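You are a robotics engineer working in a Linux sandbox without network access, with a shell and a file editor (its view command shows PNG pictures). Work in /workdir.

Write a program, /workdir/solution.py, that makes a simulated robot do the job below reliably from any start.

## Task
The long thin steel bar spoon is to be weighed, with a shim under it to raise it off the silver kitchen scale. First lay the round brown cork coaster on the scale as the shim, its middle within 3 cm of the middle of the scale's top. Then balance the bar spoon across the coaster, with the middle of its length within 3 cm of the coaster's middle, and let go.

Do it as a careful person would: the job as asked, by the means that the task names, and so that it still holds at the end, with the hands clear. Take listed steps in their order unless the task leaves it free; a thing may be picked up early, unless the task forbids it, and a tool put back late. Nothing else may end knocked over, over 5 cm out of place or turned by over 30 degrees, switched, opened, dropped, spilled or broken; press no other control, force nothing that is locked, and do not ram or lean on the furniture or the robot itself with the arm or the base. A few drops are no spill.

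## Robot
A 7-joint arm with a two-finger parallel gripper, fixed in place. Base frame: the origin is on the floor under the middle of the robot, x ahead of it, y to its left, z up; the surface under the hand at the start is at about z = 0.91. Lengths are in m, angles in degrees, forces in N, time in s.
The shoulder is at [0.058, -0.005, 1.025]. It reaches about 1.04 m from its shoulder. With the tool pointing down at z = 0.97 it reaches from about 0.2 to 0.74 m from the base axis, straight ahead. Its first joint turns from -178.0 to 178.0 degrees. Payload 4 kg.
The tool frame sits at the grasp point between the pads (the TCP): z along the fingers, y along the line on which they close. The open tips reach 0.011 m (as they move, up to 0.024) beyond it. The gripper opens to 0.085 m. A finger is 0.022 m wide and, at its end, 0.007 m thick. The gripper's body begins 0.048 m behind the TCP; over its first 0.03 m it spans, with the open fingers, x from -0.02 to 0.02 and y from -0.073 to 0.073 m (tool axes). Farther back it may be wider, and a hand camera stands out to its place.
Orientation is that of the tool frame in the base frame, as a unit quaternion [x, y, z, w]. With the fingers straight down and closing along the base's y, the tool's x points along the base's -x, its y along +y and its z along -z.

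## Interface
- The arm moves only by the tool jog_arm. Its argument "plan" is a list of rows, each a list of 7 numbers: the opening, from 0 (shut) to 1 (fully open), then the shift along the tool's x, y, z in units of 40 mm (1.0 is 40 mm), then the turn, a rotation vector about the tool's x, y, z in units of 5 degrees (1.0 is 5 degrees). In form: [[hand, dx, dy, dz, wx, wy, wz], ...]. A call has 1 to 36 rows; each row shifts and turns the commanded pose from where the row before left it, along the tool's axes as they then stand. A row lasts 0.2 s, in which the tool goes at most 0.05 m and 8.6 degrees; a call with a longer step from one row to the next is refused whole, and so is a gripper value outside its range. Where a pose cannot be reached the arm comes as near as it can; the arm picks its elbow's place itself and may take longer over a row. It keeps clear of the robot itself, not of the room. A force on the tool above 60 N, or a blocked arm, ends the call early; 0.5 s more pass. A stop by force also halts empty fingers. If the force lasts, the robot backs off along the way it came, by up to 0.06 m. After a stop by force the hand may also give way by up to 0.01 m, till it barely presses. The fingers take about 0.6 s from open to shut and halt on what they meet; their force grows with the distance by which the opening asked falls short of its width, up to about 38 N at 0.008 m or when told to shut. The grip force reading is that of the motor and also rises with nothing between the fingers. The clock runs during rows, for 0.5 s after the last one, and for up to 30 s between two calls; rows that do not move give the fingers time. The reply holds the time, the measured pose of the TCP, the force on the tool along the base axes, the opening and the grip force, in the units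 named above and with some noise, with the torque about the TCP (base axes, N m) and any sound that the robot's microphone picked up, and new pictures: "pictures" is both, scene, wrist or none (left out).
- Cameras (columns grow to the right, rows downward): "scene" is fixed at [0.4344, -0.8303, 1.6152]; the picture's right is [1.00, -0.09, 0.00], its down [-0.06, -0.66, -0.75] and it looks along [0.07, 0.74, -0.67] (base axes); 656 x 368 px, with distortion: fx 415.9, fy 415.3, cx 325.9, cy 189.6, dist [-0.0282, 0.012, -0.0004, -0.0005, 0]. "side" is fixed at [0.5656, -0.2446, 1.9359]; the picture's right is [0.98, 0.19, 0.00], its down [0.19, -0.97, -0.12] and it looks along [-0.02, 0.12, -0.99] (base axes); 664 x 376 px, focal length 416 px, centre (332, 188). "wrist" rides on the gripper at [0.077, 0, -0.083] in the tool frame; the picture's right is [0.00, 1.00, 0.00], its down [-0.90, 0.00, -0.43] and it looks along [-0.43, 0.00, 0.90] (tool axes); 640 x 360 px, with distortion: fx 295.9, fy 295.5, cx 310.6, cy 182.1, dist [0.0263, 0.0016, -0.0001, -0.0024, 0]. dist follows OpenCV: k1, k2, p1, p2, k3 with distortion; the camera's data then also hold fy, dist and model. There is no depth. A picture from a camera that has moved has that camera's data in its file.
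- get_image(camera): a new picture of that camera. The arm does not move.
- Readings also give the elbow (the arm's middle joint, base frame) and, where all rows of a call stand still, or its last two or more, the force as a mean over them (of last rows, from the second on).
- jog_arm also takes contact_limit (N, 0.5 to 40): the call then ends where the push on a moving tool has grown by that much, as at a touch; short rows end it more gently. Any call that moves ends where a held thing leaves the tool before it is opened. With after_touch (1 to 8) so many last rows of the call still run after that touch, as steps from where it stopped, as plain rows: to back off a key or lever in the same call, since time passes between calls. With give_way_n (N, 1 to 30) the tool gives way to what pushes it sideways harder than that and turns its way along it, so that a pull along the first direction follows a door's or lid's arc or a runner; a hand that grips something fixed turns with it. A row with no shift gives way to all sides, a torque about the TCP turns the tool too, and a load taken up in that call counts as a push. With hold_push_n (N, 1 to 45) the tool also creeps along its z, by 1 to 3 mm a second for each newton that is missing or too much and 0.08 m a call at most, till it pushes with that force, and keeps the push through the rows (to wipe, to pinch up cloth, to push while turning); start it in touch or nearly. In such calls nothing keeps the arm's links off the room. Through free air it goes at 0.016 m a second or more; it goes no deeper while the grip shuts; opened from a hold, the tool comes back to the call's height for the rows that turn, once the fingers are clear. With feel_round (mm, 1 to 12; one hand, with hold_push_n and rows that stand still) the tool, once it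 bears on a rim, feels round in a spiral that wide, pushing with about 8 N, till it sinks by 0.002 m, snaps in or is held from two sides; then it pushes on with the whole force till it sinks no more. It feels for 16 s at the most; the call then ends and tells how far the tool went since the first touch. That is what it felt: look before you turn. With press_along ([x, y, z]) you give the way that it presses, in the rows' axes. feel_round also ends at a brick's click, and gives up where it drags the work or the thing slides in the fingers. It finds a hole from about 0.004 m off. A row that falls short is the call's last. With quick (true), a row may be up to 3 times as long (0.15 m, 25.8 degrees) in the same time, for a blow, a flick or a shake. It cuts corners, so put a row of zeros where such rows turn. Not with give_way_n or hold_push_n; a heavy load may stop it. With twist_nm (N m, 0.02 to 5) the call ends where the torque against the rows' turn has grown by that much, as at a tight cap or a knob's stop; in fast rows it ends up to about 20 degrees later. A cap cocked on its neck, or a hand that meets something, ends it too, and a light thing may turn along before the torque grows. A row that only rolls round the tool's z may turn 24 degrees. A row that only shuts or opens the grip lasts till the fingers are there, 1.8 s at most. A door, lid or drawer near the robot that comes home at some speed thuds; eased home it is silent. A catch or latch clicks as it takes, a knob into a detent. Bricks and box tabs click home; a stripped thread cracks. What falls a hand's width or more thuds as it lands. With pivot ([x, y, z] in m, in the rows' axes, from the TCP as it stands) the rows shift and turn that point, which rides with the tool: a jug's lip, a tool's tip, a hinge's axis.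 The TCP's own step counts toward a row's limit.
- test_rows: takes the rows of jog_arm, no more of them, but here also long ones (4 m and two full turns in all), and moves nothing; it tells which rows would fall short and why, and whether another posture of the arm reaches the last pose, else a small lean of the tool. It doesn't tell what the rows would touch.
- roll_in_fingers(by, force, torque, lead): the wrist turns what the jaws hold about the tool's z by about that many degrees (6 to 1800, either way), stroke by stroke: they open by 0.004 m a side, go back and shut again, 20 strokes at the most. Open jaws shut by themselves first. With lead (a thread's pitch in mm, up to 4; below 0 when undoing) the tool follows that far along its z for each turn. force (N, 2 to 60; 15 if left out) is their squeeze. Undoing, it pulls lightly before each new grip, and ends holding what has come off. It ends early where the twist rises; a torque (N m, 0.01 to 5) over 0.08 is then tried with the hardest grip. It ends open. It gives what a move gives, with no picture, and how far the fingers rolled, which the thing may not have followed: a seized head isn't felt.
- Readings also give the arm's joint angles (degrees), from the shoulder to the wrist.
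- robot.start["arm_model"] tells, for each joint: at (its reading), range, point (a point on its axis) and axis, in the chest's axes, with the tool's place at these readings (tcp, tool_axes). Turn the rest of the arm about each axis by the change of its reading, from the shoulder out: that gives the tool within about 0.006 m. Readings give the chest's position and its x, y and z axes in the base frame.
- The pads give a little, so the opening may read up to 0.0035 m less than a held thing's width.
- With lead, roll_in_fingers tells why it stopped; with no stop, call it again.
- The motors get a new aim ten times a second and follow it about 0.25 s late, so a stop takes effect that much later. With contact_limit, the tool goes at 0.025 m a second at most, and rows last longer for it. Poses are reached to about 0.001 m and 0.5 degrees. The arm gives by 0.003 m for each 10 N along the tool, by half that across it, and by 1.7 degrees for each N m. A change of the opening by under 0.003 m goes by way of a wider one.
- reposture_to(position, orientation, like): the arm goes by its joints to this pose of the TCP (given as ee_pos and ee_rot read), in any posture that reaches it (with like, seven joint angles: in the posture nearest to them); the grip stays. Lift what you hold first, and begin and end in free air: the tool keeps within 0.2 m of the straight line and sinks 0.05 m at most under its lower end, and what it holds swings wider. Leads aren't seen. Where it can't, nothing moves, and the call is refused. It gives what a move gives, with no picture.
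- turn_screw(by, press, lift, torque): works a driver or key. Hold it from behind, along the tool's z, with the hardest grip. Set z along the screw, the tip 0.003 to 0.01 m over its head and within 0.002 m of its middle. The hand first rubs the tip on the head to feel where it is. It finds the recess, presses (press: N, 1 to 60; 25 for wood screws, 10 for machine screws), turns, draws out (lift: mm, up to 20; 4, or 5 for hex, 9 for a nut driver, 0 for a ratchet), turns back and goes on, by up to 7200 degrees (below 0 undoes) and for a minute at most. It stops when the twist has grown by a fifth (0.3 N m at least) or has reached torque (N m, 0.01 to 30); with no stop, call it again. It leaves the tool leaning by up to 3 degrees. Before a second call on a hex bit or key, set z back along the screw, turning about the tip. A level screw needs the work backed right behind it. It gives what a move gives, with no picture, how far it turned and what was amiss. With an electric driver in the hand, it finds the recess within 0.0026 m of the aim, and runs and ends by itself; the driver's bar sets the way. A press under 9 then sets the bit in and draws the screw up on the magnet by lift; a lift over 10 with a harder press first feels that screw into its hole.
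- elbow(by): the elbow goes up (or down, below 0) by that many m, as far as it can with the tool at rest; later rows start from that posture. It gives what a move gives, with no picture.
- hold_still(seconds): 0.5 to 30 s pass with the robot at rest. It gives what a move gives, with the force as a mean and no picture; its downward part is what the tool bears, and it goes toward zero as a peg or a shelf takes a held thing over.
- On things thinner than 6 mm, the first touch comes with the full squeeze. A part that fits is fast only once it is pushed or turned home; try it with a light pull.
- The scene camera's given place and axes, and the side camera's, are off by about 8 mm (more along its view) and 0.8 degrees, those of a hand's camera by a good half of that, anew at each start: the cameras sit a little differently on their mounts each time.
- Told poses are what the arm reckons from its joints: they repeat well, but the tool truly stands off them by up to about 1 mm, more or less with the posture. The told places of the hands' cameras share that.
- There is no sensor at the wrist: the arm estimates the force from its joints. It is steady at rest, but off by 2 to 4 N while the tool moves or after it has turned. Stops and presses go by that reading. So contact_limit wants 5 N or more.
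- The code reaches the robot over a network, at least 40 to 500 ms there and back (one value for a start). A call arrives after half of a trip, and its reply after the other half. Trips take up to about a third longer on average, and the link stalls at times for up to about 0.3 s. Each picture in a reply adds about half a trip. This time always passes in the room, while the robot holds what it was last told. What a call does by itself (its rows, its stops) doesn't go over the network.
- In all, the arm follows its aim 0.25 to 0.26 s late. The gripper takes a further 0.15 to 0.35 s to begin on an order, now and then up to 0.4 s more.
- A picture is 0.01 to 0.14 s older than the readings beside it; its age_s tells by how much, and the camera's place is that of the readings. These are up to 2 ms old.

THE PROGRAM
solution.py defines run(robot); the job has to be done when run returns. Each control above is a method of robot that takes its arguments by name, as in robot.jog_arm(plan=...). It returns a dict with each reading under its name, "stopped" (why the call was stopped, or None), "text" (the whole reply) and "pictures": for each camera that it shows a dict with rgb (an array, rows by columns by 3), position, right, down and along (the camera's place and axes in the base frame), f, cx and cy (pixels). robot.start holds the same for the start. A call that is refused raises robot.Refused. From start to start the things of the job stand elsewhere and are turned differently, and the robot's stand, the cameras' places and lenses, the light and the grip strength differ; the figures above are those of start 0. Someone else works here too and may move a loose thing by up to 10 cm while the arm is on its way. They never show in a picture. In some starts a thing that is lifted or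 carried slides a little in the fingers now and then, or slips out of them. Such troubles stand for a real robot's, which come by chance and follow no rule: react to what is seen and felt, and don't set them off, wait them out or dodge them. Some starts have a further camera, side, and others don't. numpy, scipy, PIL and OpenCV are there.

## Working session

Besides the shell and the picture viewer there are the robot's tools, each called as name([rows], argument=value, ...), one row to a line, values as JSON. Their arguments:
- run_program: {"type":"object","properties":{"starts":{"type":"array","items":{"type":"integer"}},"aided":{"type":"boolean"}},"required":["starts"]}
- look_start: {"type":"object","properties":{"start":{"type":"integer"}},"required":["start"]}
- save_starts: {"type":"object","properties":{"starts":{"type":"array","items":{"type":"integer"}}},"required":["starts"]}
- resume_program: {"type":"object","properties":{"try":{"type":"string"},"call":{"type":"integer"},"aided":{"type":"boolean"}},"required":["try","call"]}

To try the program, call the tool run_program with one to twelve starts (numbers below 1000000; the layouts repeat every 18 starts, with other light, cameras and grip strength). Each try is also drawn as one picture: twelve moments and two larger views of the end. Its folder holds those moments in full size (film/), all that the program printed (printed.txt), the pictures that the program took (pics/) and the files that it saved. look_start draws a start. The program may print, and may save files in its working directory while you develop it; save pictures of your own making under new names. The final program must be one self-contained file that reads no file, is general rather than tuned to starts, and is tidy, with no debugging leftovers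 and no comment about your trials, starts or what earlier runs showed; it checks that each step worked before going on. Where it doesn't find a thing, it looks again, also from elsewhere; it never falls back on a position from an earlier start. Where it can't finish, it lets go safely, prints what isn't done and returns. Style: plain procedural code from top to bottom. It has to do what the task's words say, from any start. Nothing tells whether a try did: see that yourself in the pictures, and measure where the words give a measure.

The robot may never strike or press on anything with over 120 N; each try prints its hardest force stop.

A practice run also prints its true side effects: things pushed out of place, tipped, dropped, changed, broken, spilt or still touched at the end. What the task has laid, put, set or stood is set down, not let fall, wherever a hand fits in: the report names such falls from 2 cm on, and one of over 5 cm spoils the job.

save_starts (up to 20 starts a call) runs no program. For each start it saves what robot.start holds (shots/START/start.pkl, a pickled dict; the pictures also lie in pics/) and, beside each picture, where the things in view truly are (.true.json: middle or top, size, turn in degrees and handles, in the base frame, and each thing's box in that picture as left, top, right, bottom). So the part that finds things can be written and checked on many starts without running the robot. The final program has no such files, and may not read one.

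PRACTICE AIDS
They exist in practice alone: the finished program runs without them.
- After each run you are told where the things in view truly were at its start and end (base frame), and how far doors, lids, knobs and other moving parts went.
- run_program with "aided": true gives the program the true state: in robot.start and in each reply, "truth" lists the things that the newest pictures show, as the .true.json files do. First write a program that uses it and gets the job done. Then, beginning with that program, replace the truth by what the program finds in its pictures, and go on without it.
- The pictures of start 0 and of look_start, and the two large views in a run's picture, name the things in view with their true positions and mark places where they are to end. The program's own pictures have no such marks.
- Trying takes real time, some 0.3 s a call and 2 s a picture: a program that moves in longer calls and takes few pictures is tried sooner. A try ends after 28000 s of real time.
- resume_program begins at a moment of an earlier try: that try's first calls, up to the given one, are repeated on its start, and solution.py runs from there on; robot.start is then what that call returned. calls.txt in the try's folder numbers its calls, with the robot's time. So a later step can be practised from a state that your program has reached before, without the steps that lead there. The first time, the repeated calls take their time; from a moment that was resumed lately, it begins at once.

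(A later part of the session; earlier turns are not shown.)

```bash
cd /workdir/dev; ls; cat build.sh final.sh; wc -l p*.py; cat p2b_spoon.py
```

```text
bak
brief.py
build.sh
cache_q.pkl
cache_r.pkl
cache_s.pkl
data.py
e1.py
e2.py
e3.py
e4.py
e5.py
e6.py
e7.py
final.sh
final_a.py
lib0.py
lib_dbg.py
lib_v2.py
lib_v3.py
m.png
mont.py
mounts.pkl
o_020.txt
o_b110.txt
o_bright.txt
o_cool.txt
o_dark.txt
o_plain.txt
o_s.txt
o_v2.txt
o_v3.txt
o_warm.txt
p0_debug.py
p1_camera.py
p1_head.py
p2_find.py
p2b_spoon.py
p2b_spoon_v1.py
p2b_spoon_v2.py
p2b_spoon_v3.py
p2b_spoon_v4.py
p2c_room.py
p3_plan.py
p4_job.py
p4_job_old.py
p4_job_v2.py
p9_debug.py
picdata.py
rooms.pkl
sc1.py
sc2.py
sheet.py
sheet0.png
sheet1.png
sheet2.png
sheet3.png
sheet4.png
sheet5.png
shotmont.py
spdata.py
t_112.py
t_cache.py
t_cal.py
t_cal9.py
t_co.py
t_col.py
t_conf.py
t_cork.py
t_edge.py
t_expo.py
t_feat.py
t_find.py
t_gl.py
t_ik.py
t_mos.py
t_par.py
t_plan.py
t_plan2.py
t_room.py
t_same.py
t_sc.py
t_shaft.py
t_shaft2.py
t_shape.py
t_side.py
t_side2.py
t_sp.py
t_sp2.py
t_sp2_v2.py
t_sp2_v3.py
t_stress.py
t_strip.py
t_strip2.py
tab.py
vis0.py
x_f1.py
x_fault.py
x_repo.py
x_rolled.py
x_trace.py
cd /workdir/dev; cat p0_debug.py p1_head.py p1_camera.py p2_find.py p2b_spoon.py p2c_room.py p3_plan.py p4_job.py p9_debug.py $1 > ../solution.py
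cd /workdir/dev
cat p1_head.py p1_camera.py p2_find.py p2b_spoon.py p2c_room.py p3_plan.py p4_job.py | grep -vE '^\s*(DEBUG\.append|LOG|REPORT|SHOTS\.append|SAVE)\(' > ../solution.py
    16 p0_debug.py
   120 p1_camera.py
    74 p1_head.py
   171 p2_find.py
   172 p2b_spoon.py
    91 p2b_spoon_v1.py
   125 p2b_spoon_v2.py
   128 p2b_spoon_v3.py
   134 p2b_spoon_v4.py
    89 p2c_room.py
   234 p3_plan.py
   391 p4_job.py
   285 p4_job_old.py
   356 p4_job_v2.py
     4 p9_debug.py
    10 picdata.py
  2400 total


# ---------------------------------------------------------------- finding the spoon

STRIP = grid((-0.24, -0.016), (0.2405, 0.0165), 0.001)


def thin_line(grey, step):
    """Up to 1 where a thin line with like sides runs down the picture: lighter, darker or rippled by a twist."""
    def running_mean(image, reach):
        return cv2.blur(image, (1, 2 * int(reach / step) + 1))

    def over_sides(image):
        return [image - np.roll(image, side * int(round(0.0042 / step)), 1) for side in (-1, 1)]

    shade = over_sides(running_mean(grey, 0.008))
    ripple = np.log(np.minimum(np.abs(grey - running_mean(grey, 0.004)), 0.08) + 0.008)
    twist = np.minimum(*over_sides(running_mean(ripple, 0.01))) - 0.2
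    return np.clip(np.max([np.minimum(*shade) / 0.35, -np.maximum(*shade) / 0.39, twist / 0.7], 0), 0, 1)


def mean_picture(shots, cells, z):
    views = top_views(shots, cells, z)
    rgb = blend([rgb for rgb, _ in views], [seen[..., None] for _, seen in views])
    return np.log(np.float32(rgb) + 25), np.any([seen for _, seen in views], 0)


def oval_profile(edges, middle, half_axes):
    """How well the edges follow an oval, for each shift of it along the strip; both hold doubled angles."""
    scaled = (STRIP - [middle, 0]) / half_axes
    weight = np.exp(-((length(scaled) - 1) * half_axes[1] / 0.0013) ** 2)
    weight *= (np.abs(STRIP[..., 1]) > 0.004) | (np.abs(STRIP[..., 0]) > abs(middle))
    kernel = (weight * np.exp(-2j * np.radians(bearing(scaled / half_axes))))[::-1] / weight.sum()
    fits = [fftconvolve(np.roll(edges, aside, 1), kernel, "same", axes=0).real.sum(1) for aside in range(-2, 3)]
    return ndimage.uniform_filter1d(ndimage.maximum_filter1d(np.max(fits, 0), 5), 3)


def strip_along(shots, z, middle, turn):
    """Lays a narrow strip on the thin line near a rough one: its middle, direction, picture and what is in view."""
    along, across = STRIP[:, 0, 0], STRIP[0, :, 1]
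    rows = np.flatnonzero(np.abs(along) < 0.11)[::3]
    for reach in (0.008, 0.002, 0):
        picture, seen = mean_picture(shots, middle + STRIP @ np.array([heading(turn), heading(turn + 90)]), z)
        line = thin_line(blur(picture.mean(-1), 0.8), 0.001) * seen
        shifts = grid((-reach, -reach), (reach + 1e-4, reach + 1e-4), 0.0004).reshape(-1, 2)
        columns = (shifts.mean(1, keepdims=True) + np.diff(shifts) * along[rows] / 0.22 - across[0]) / 0.001
        strengths = ndimage.map_coordinates(blur(line, 1), np.broadcast_arrays(rows, columns), order=1).sum(1)
        near, far = shifts[strengths.argmax()]
        middle, turn = middle + (near + far) / 2 * heading(turn + 90), turn + np.degrees((far - near) / 0.22)
    return middle, turn, picture, seen


def line_profiles(picture, seen, low, high):
    """For each shift along the strip, how clearly a shaft runs from low to high, and a line on past both ends."""
    along, across = STRIP[:, 0, 0], STRIP[0, :, 1]
    line = (thin_line(blur(picture.mean(-1), 0.8), 0.001) * seen)[:, np.abs(across) < 0.0015].max(1)
    sides = picture[:, 1:6].mean(1) - picture[:, -6:-1].mean(1)
    alike = np.clip(1.15 - length(ndimage.uniform_filter1d(sides, 15, axis=0)), 0, 1)
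    shown = seen[:, len(across) // 2]

    def stretch(profile, start, end):
        kernel = 1.0 * ((along >= start) & (along <= end))
        total, count = (np.correlate(values, kernel, "same") for values in (profile * shown, shown))
        return total / np.maximum(count, kernel.sum() / 2)

    return stretch(line * alike, low, high), stretch(line, -0.175, -0.15) + stretch(line, 0.15, 0.175)


def spoon_along(shots, z, middle, turn):
    """Fits the spoon to a rough line: the quality of the fit, and its middle with the direction of its bowl."""
    middle, turn, picture, seen = strip_along(shots, z, middle, turn)
    slopes = np.gradient(blur(picture, 1), axis=(0, 1))
    edges = ((slopes[0] + 1j * slopes[1]) ** 2).mean(-1)
    edges *= seen / (np.abs(edges) + 0.0025)
    best = (-1, None)
    for way in (1, -1):
        shaft, beyond = line_profiles(picture, seen, *sorted((-0.12 * way, 0.1 * way)))
        bowl, knob = (oval_profile(edges, way * place, half_axes) for place, half_axes in SPOON_ENDS)
        quality = np.maximum(shaft - 0.4 * beyond, 0) * (2 * bowl + knob) / 3
        k = quality.argmax()
        if quality[k] > best[0]:
            best = (quality[k], np.array([*(middle + STRIP[k, 0, 0] * heading(turn)), turn + 90 - 90 * way]))
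    DEBUG.append(('spoon', round(best[0], 2), best[1].round(3), z))
    return best


def shaft_along(shots, z, middle, turn):
    """Fits the shaft alone to a rough line: the quality of the fit, its vaguer middle and its direction."""
    for _ in range(2):
        middle, turn, picture, seen = strip_along(shots, z, middle, turn)
        shaft, beyond = line_profiles(picture, seen, -0.135, 0.135)
        quality = (shaft - 0.3 * beyond) * (np.abs(STRIP[:, 0, 0]) < 0.065)
        middle = middle + STRIP[quality.argmax(), 0, 0] * heading(turn)
    DEBUG.append(('spoon', round(quality.max(), 2), np.append(middle, turn).round(3), z))
    return quality.max(), np.append(middle, turn)


def long_lines(shots, z, area):
    """The middles and directions of the clearest thin lines about as long as the spoon's shaft."""
    step = 0.002
    cells = grid(*area, step)
    picture, seen = mean_picture(shots, cells, z)
    layers = np.dstack([picture.mean(-1), np.float32(shrink(seen, 3))])
    size = int(np.hypot(*seen.shape))
    centre = (np.array(seen.shape) - 1) / 2
    lines = []
    for turn in np.arange(0, 180, 2):
        axes = np.array([heading(turn), heading(turn + 90)]).T
        warp = np.column_stack([axes[::-1, ::-1], (centre - axes @ [size / 2, size / 2])[::-1]])
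        turned = cv2.warpAffine(layers, warp, (size, size), flags=cv2.INTER_LINEAR | cv2.WARP_INVERSE_MAP)
        line = cv2.dilate(thin_line(turned[..., 0], step) * turned[..., 1], np.ones((1, 2), np.uint8))
        short, long = (cv2.blur(line, (1, int(span / step))) * span for span in (0.23, 0.4))
        score = short - 0.7 * (long - short)
        for cell in best_cells(score, 3, 10):
            lines.append((score[cell], cells[0, 0] + step * (centre + axes @ (np.array(cell) - size / 2)), turn))
    chosen = []
    for _, middle, turn in sorted(lines, key=lambda line: -line[0]):
        if len(chosen) < 6 and all(length(middle - other) > 0.06 for other, _ in chosen):
            chosen.append((middle, turn))
    return chosen


def floor_under(room, xy):
    """The height of the counter, the scale or the coaster on it at each place."""
    top = SCALE_Z + COASTER_H * (length(xy - room["coaster"]) < COASTER_R)
    return np.where(scale_distance(room["scale"], xy) < -0.002, top, COUNTER_Z)


def resting_height(room, spoon):
    """The height of the shaft's middle where it rests on the highest things under its two halves."""
    along = np.linspace(-SPOON_HALF, SPOON_HALF, 30)
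    tops = floor_under(room, spoon[:2] + np.outer(along, heading(spoon[2])))
    before, after = along[:15, None], along[15:]
    return ((tops[:15, None] * after - tops[15:] * before) / (after - before)).max() + SHAFT_H


def settled(shots, room, spoon):
    """The spoon moved along the line of sight to the height at which it would rest there."""
    eye = np.mean([shot["eye"] for shot in shots], 0)
    for _ in range(2):
        z = resting_height(room, spoon)
        spoon = np.array([*(spoon[:2] + (eye[:2] - spoon[:2]) * (z - spoon[3]) / (eye[2] - spoon[3])), spoon[2], z])
    return spoon


def refit_spoon(shots, spoon, reach):
    """The spoon fitted anew, if it shows at least faintly within reach of this place; else None."""
    quality, fit = spoon_along(shots, spoon[3], spoon[:2], spoon[2])
    return np.append(fit, spoon[3]) if quality > 0.07 and length(fit[:2] - spoon[:2]) < reach else None


def find_spoon(shots, room, area):
    """The middle of the spoon's length, the direction of its bowl and the height of its shaft, or None."""
    unmoved = refit_spoon(shots, room["spoon"], 0.012) if "spoon" in room else None
    if unmoved is not None:
        return unmoved
    fits = []
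    for z in np.linspace(COUNTER_Z, SCALE_Z + COASTER_H, 4) + SHAFT_H:
        _, spoon = max((spoon_along(shots, z, *line) for line in long_lines(shots, z, area)), key=lambda fit: fit[0])
        quality, spoon = spoon_along(shots, z, spoon[:2], spoon[2])
        fits.append((quality, np.append(spoon, z)))
    quality, spoon = max(fits, key=lambda fit: fit[0])
    return refit_spoon(shots, settled(shots, room, spoon), 0.025) if quality > 0.15 else None


def find_shaft(shots, room):
    """The spoon near where it was last, judged by its shaft alone; None if no such line shows there."""
    last, z = room["spoon"][:2], room["spoon"][3]
    fits = [shaft_along(shots, z, *line) for line in long_lines(shots, z, around(last, 0.27))]
    quality, spoon = max(fits, key=lambda fit: fit[0] - 4 * max(length(fit[1][:2] - last) - 0.1, 0))
    is_near = length(spoon[:2] - last) < 0.16
    return settled(shots, room, np.append(spoon, z)) if quality > 0.3 and is_near else None
```

```bash
cd /workdir/dev; cat p4_job.py; cat t_shaft2.py; cat x_rolled.py
```

```text
# ---------------------------------------------------------------- moving the arm

def pose_of(reply):
    return np.array(reply["ee_pos"]), Rotation.from_quat(reply["ee_rot"]).as_matrix()


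def jog(arm, rows, **options):
    """Sends rows of shifts and turns; tells whether the call was stopped early."""
    arm["reply"] = arm["robot"].jog_arm(plan=[[arm["opening"], *map(float, row)] for row in rows], **options)
    if arm["reply"]["stopped"]:
        arm["aim"] = pose_of(arm["reply"])
        LOG('stopped', arm["reply"]["stopped"], arm["aim"][0], arm["reply"]["width"])
    return bool(arm["reply"]["stopped"])


def travel(arm, poses, step, **options):
    """Goes through the poses in straight lines, step m a row; tells whether it was stopped on the way."""
    rows = []
    for end in poses:
        start, arm["aim"] = arm["aim"], end
        turn = Rotation.from_matrix(start[1].T @ end[1]).as_rotvec(degrees=True)
        count = int(max(length(end[0] - start[0]) / step, length(turn) / min(250 * step, 8))) + 1
        for axes in between(start, end, np.arange(count) / count)[1]:
            rows.append(np.append((end[0] - start[0]) @ axes / 0.04, turn / 5) / count)
    for first in range(0, len(rows), 36):
        if jog(arm, rows[first:first + 36], **options):
            return True
    if length(pose_of(arm["reply"])[0] - arm["aim"][0]) > 0.003:
        jog(arm, np.zeros((2, 6)))
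    if length(pose_of(arm["reply"])[0] - arm["aim"][0]) > 0.008:
        LOG('short', arm["aim"][0], arm["reply"]["text"])
        arm["aim"] = pose_of(arm["reply"])
        raise Trouble("a pose was out of reach")
    return False


def move(arm, *poses, step=0.04):
    if travel(arm, poses, step):
        raise Trouble(f"a move was stopped: {arm['reply']['stopped']}")


def touches(arm, pose):
    """Creeps to the pose; tells whether the hand met something on the way."""
    return travel(arm, [pose], 0.004, contact_limit=6)


def set_fingers(arm, opening):
    """Opens or shuts the fingers and gives the width at which they halt."""
    arm["opening"] = opening
    jog(arm, [np.zeros(6)])
    return arm["reply"]["width"]


def holds(arm):
    return arm["opening"] == 0 and arm["reply"]["width"] > 0.0012


def reposture(arm, pose, posture):
    """Goes by the joints to the pose, or to one higher up if the arm finds no way there."""
    for rise in (0, 0.05, 0.1):
        goal = shifted(pose, rise * UP)
        try:
            arm["reply"] = arm["robot"].reposture_to(position=goal[0].tolist(), like=posture,
                                                     orientation=Rotation.from_matrix(goal[1]).as_quat().tolist())
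        except arm["robot"].Refused:
            continue
        arm["aim"] = pose_of(arm["reply"]) if arm["reply"]["stopped"] else goal
        if not arm["reply"]["stopped"]:
            return
        break
    raise Trouble("a change of posture did not work")


def survey_pose(view):
    return np.array(view[:3]), pointing_down(*view[3:])


def snap(arm):
    """A reply with a wrist picture taken at rest."""
    jog(arm, [np.zeros(6)], pictures="wrist")
    SHOTS.append(arm["reply"])
    return arm["reply"]


def look(arm):
    return make_shot(snap(arm), arm["mount"])


def look_at(arm, room, xy):
    """A picture of this place from straight above, or from as near to that as the shelf allows."""
    x = np.clip(xy[0] - 0.035, 0.3, room["edge"][0] + 0.24)
    lean = min(25 + np.degrees(np.arctan2(xy[0] - 0.035 - x, 0.32)), 46)
    arm["opening"] = 1.0
    move(arm, (np.array([x, np.clip(xy[1], -0.42, 0.3), HIGH_Z]), pointing_down(0, lean)))
    return look(arm)


def come_down(arm, room, pose, height, skip=()):
    """Brings the empty hand from above to that height over the pose."""
    move(arm, pose_above(room, pose, hand_balls(arm["opening"] * FULL_OPEN), skip))
    move(arm, shifted(pose, 0.03 * UP), shifted(pose, height * UP), step=0.025)


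def go_up(arm, room, skip=()):
    pose = arm["aim"]
    move(arm, shifted(pose, 0.03 * UP), step=0.015)
    move(arm, pose_above(room, pose, hand_balls(arm["opening"] * FULL_OPEN), skip))


def release_coaster(arm, floor):
    """Opens the dipped hand, lets the coaster down on the lower finger and draws that out from under it."""
    set_fingers(arm, 0.3)
    position, axes = arm["aim"]
    back = at_height(-heading(bearing(axes[:, 2])), 0)
    under = -tip_reach(0) * axes[2, 2] + 0.02 * abs(axes[2, 1])
    low = at_height(position[:2], floor + under + 0.003) + 0.01 * back, axes
    if touches(arm, low):
        low = shifted(arm["aim"], 0.003 * UP)
    move(arm, low, shifted(low, 0.045 * back), step=0.005)


def leave_level(arm):
    """Draws the level hand back and up, and turns it to point down again."""
    position, axes = arm["aim"]
    if position[2] < HIGH_Z - 0.04:
        back = at_height(-heading(bearing(axes[:, 2])), 0)
        move(arm, (position + 0.03 * back + 0.002 * UP, axes), step=0.015)
        move(arm, (at_height(position[:2], HIGH_Z) + 0.03 * back, axes))
    reposture(arm, (at_height([0.42, np.clip(position[1], -0.3, -0.1)], 1.19), pointing_down(0, 14)), DOWN_POSTURE)


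def let_go(arm, room):
    """Sets down what the hand holds and takes the hand up, from wherever it is."""
    is_level = arm["aim"][1][2, 2] > -0.7
    if holds(arm):
        touches(arm, shifted(arm["aim"], (COUNTER_Z - arm["aim"][0][2]) * UP))
        if is_level:
            release_coaster(arm, COUNTER_Z)
        else:
            set_fingers(arm, SPOON_OPENING)
    if is_level:
        leave_level(arm)
    elif arm["aim"][0][2] < HIGH_Z - 0.02:
        go_up(arm, room, ["spoon", "scale"])


def get_clear(arm, room):
    for _ in range(3):
        try:
            return let_go(arm, room)
        except (Trouble, arm["robot"].Refused) as trouble:
            print(f"The hand is not yet clear: {trouble}")


# ---------------------------------------------------------------- the job

def survey(arm, room):
    """Looks over the whole counter, each time from somewhat other places, and notes where everything is."""
    reposture(arm, survey_pose(SURVEY[0]), DOWN_POSTURE)
    arm["opening"] = 1.0
    aside = np.array(SURVEY_SHIFTS[arm["surveys"] % len(SURVEY_SHIFTS)])
    arm["surveys"] += 1
    replies = []
    for view in SURVEY:
        move(arm, shifted(survey_pose(view), aside))
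        replies.append(snap(arm))
    if not arm["mount"].any():
        arm["mount"] = fit_mount([make_shot(reply, arm["mount"]) for reply in replies])
    shots = [make_shot(reply, arm["mount"]) for reply in replies]
    room["gain"] = colour_gain(shots)
    for name in ("edge", "scale", "coaster", "spoon"):
        place = find(room, name, shots, WORK_AREA)
        REPORT(arm, {name: place})
        if place is None and name not in room:
            raise Trouble(f"the {name} was not found")
        if place is not None:
            room[name] = place
    room.setdefault("spoon's own place", room["spoon"])
    posts = [(find_glass(shots, room["edge"]), GLASS_R, GLASS_H), (find_fruit(shots, room["edge"]), FRUIT_R, FRUIT_H)]
    room["posts"] = [post for post in posts if post[0] is not None]
    room["fittings"] = map_fittings(shots, room["edge"], room["coaster"], room["scale"])
    LOG('posts', [p[0] for p in room["posts"]])


def find(room, name, shots, area):
    if name == "edge":
        return find_edge(shots)
    if name == "scale":
        return find_scale(shots, area)
    return find_coaster(shots, room, area) if name == "coaster" else find_spoon(shots, room, area)


def seek(arm, room, name, shot=None):
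    """Finds a thing anew near where it was: in the given picture, else with new ones from above and from aside."""
    last, shots = room[name][:2], []
    for aside in [None] * (shot is not None) + ASIDES:
        shots.append(shot if aside is None else look_at(arm, room, last + aside))
        place = find(room, name, shots, around(last, 0.27))
        REPORT(arm, {name: place})
        if place is not None:
            room[name] = place
            return shots[-1]
    raise Unseen(f"the {name} is not where it was")


def still_there(room, name, seen):
    """Whether a close look bears out a thing's place. A place found again from above after a doubt is believed."""
    known = room[name][:2]
    if seen is not None and length(seen[:2] - known) < 0.008:
        return True
    doubted, room["doubts"][name] = room["doubts"].get(name), known
    LOG('DOUBT', name, seen, known, doubted)
    return doubted is not None and length(doubted - known) < 0.005


def slide_coaster(arm, room, goal, floor, width=FULL_OPEN):
    """Draws the coaster straight to the goal between the two finger tips, if it still lies where it was seen."""
    start = room["coaster"]
    skip = ["scale"] if scale_distance(room["scale"], goal) < 0 else []
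    back, lean = bearing(start - goal), pull_costs(room, start[None], goal[None], floor, width, skip)[1][0]
    first, last = (cradle_pose(xy, floor, back, lean, width) for xy in (start + 0.015 * heading(back), goal))
    LOG('slide', start, goal, back, lean, clearance(room, between(first, last, np.linspace(0, 1, 12)), hand_balls(width), skip).min())
    arm["opening"] = width / FULL_OPEN
    come_down(arm, room, first, 0.015, skip)
    if not touches(arm, first):
        seen = find_coaster([look(arm)], room, around(start, 0.1), least_in_view=0.15)
        REPORT(arm, {"coaster": seen})
        if still_there(room, "coaster", seen):
            move(arm, last, step=0.01)
            move(arm, shifted(last, at_height(0.006 * heading(back), 0)))
            room["coaster"] = goal
    go_up(arm, room, skip)


def pinch_coaster(arm, room, yaw):
    """Takes the coaster by the part that overhangs the edge; gives its middle in the tool's frame."""
    pinch = pinch_pose(room, room["coaster"], yaw)
    ready = shifted(pinch, -0.06 * pinch[1][:, 2])
    reposture(arm, shifted(ready, 0.17 * UP), LEVEL_POSTURE)
    arm["opening"] = 0.35
    move(arm, ready, step=0.025)
    touches(arm, pinch)
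    if length(arm["aim"][0] - pinch[0]) > 0.004 or not 0.002 < set_fingers(arm, 0) < 0.009:
        set_fingers(arm, 0.35)
        move(arm, ready, step=0.01)
        raise Trouble("the pinch missed the coaster")
    return (at_height(room["coaster"], COUNTER_Z + COASTER_H / 2) - arm["aim"][0]) @ pinch[1]


def lay_coaster(arm, room):
    """Carries the coaster low from the edge to the scale and lets it down; if the scale has gone, on the counter."""
    yaw = plan_pinch(room, room["coaster"])[1]
    LOG('pinch', plan_pinch(room, room["coaster"]), room["coaster"], room["edge"])
    held = pinch_coaster(arm, room, yaw)
    inboard = room["coaster"] + [0.035, 0]
    lifted = set_down_pose(inboard, SCALE_Z + 0.012, yaw, held)
    move(arm, shifted(arm["aim"], 0.025 * UP), step=0.01)
    move(arm, lifted, step=0.015)
    goal, floor, last_yaw = room["scale"][:2], SCALE_Z, plan_set_down(room, held)
    move(arm, set_down_pose(goal, floor + 0.012, last_yaw, held), step=0.025)
    seen, in_view, on_edge = snap_outline([look(arm)], scale_outline(), room["scale"], SCALE_Z, (0.009, 0.005, 0.004))
    LOG('scale_from_hand', seen, room["scale"], in_view, on_edge, arm["reply"]["width"])
    if not still_there(room, "scale", seen if in_view > 0.08 and on_edge > 0.6 else None):
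        goal, floor, last_yaw = inboard, COUNTER_Z, yaw
        move(arm, lifted, step=0.025)
    touches(arm, set_down_pose(goal, floor, last_yaw, held))
    release_coaster(arm, floor)
    room["coaster"] = goal
    leave_level(arm)
    if floor < SCALE_Z:
        seek(arm, room, "scale")


def carry_spoon(arm, room, goal, balls):
    """Takes the held spoon low over the counter to just above the goal pose."""
    over, start = (shifted(pose, (CARRY_Z - pose[0][2]) * UP) for pose in (goal, arm["aim"]))
    via = plan_carry(room, start, over, balls)
    LOG('carry', via[0], bearing(via[1][:, 0]), bearing(goal[1][:, 0]))
    move(arm, start, step=0.012)
    move(arm, via, over, step=0.022)


def pinch_spoon(arm, room, grasp):
    """Feels for what the spoon lies on and shuts the fingers just above it; tells whether they have the shaft."""
    arm["opening"] = SPOON_OPENING
    come_down(arm, room, grasp, 0.015, ["spoon", "scale"])
    if not touches(arm, shifted(grasp, -0.035 * UP)):
        raise Trouble("the fingers met no floor beside the spoon")
    move(arm, shifted(arm["aim"], max(0.0008, grasp[0][2] - 0.009 - arm["aim"][0][2]) * UP))
    return 0.0012 < set_fingers(arm, 0) < 0.008


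def set_spoon_down(arm, room, grip, on_coaster):
    """Brings the held spoon down on the coaster, if that is wanted and still there, or else in its own place."""
    balls = with_spoon(*grip[1:])
    if on_coaster:
        lay = plan_lay(room, np.array([*room["coaster"], room["scale"][2], SCALE_Z + COASTER_H + SHAFT_H]), *grip)
        carry_spoon(arm, room, lay, balls)
        seen = find_coaster([look(arm)], room, around(room["coaster"], 0.12), least_in_view=0.3)
        REPORT(arm, {"coaster": seen})
        on_coaster = still_there(room, "coaster", seen)
    if not on_coaster:
        lay = plan_lay(room, room["spoon's own place"], *grip)
        carry_spoon(arm, room, lay, balls)
    touches(arm, shifted(lay, -0.008 * UP))
    move(arm, shifted(arm["aim"], 0.0005 * UP))
    LOG('release', arm["reply"]["width"], arm["aim"][0] - lay[0])


def spoon_under(room, pose, offset):
    """Where the spoon comes to lie when it leaves the hand in this pose."""
    yaw, tip = bearing(pose[1][:, 0]), pose[0] + tip_reach(0) * pose[1][:, 2]
    spoon = np.append(tip[:2] - offset * heading(yaw), yaw)
    return np.append(spoon, resting_height(room, spoon))


def lay_spoon(arm, room, on_coaster):
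    """Takes the spoon by the middle of its shaft, sets it down and lets go."""
    grip = plan_grasp(room)
    LOG('grasp', *grip)
    if pinch_spoon(arm, room, grasp_pose(room["spoon"], *grip)):
        try:
            set_spoon_down(arm, room, grip, on_coaster)
        finally:
            room["spoon"] = spoon_under(room, arm["aim"], grip[2])
    set_fingers(arm, SPOON_OPENING)
    go_up(arm, room, ["spoon", "scale"])


def retrieve_spoon(arm, room):
    """Lays a spoon of which only the shaft shows, as when it has rolled on its side, flat in its own place again."""
    spoon = find_shaft([look_at(arm, room, room["spoon"][:2] + aside) for aside in ASIDES], room)
    REPORT(arm, {"spoon": spoon})
    if spoon is None:
        raise Trouble("the spoon is not where it was")
    room["spoon"] = spoon
    lay_spoon(arm, room, on_coaster=False)


def next_step(arm, room):
    """Looks at how things stand and takes one step toward the goal; tells whether the job is done."""
    room["not done"] = "the coaster is not seen on the middle of the scale, so the spoon is not balanced there either"
    shot = seek(arm, room, "coaster")
    if length(room["coaster"] - room["scale"][:2]) < 0.25:
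        seek(arm, room, "scale", shot)
    coaster, scale = room["coaster"], room["scale"]
    centred = length(coaster - scale[:2]) < (MOST_OFFSET if is_raised(room["spoon"]) else GOOD_OFFSET)
    if centred:
        room["not done"] = "the spoon is not seen balanced across the coaster"
    if centred or is_raised(room["spoon"]):
        try:
            seek(arm, room, "spoon", shot if length(room["spoon"][:2] - coaster) < 0.05 else None)
        except Unseen:
            retrieve_spoon(arm, room)
            return False
    rim = scale_distance(scale, coaster)
    if centred and length(room["spoon"][:2] - coaster) < MOST_OFFSET:
        return True
    if centred or is_raised(room["spoon"]):
        lay_spoon(arm, room, on_coaster=centred)
    elif rim < -0.005:
        slide_coaster(arm, room, scale[:2], SCALE_Z)
    elif rim < COASTER_R - 0.006:
        way = coaster + np.outer(np.linspace(0, 1, 100), scale[:2] - coaster)
        slide_coaster(arm, room, way[np.argmax(scale_distance(scale, way) < -0.022)], COUNTER_Z, width=0.04)
    elif coaster[0] - edge_x(room["edge"], coaster[1]) < EDGE_SEAT + 0.006 and plan_pinch(room, coaster)[0] < 0.6:
        lay_coaster(arm, room)
    else:
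        slide_coaster(arm, room, plan_pull(room), COUNTER_Z)
    return False


def run(robot):
    arm = {"robot": robot, "reply": robot.start, "aim": pose_of(robot.start), "opening": 1.0,
           "mount": np.zeros(6), "surveys": 0}
    room = {"doubts": {}, "not done": "neither the coaster nor the spoon has been laid"}
    SAVE(arm)
    for _ in range(10):
        try:
            survey(arm, room)
            for _ in range(10):
                if next_step(arm, room):
                    print("Done: the coaster lies on the middle of the scale, with the spoon balanced across it.")
                    return
        except (Trouble, robot.Refused) as trouble:
            print(f"A step did not work: {trouble}")
            LOG('TROUBLE', trouble)
            get_clear(arm, room)
    print(f"Not done: {room['not done']}.")
exec(open('lib_dbg.py').read())
import data
CASES=[('029_start121',[25,26,27]),('029_start121',[40,41,42]),('029_start121',[55,56,57]),('021_start0',[39,40,41]),('021_start0',[52,53,54]),('021_start0',[65,66,67]),('022_start0',[10,11,12]),('020_start3',[32,34]),('019_start85',[20,22,23]),('019_start83',[17,19,20])]
for run,ks in CASES:
    D=pickle.load(open(f'/workdir/runs/{run}/shots.pkl','rb')); L=data.layout(int(run.split('start')[1]))
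    T={t['name'].split()[-1]:t for r in D['shots'][:ks[0]+1] for t in r.get('truth',[])}; t=T['spoon']; true=np.array(t['centre'][:2]); z=t['centre'][2]
    shots=[make_shot(D['shots'][k],D['mount']) for k in ks]; out=[]
    off=lambda p:np.array([(p[:2]-true)@heading(t['yaw']),(p[:2]-true)@heading(t['yaw']+90),(p[2]-t['yaw']+90)%180-90])
    on=lambda d:abs(off(d[2])[1])<0.012 and abs(off(d[2])[2])<8
    for d,zz in (([0,0],z),([.03,-.08],0.937),([-.02,.07],0.913)):
        room=dict(scale=np.array([*L['scale'],L['scale_yaw']]),coaster=np.array(T['coaster']['centre'][:2]),spoon=np.array([*(true+d),0,zz]))
        DEBUG.clear(); f=find_shaft(shots,room)
        out+=[None if f is None else (off(f)*[1000,1000,1]).round(0),max([d[1] for d in DEBUG if on(d)],default=0),max([d[1] for d in DEBUG if not on(d)],default=0),'|']
    print(run,ks[0],t['tilt'],*out)
_survey = survey
def survey(arm, room):
    room.setdefault("spoon", np.array([0.5568, -0.2799, -45, 0.931]))
    room.setdefault("spoon's own place", np.array([0.729, 0.098, 0, 0.913]))
    _survey(arm, room)
```

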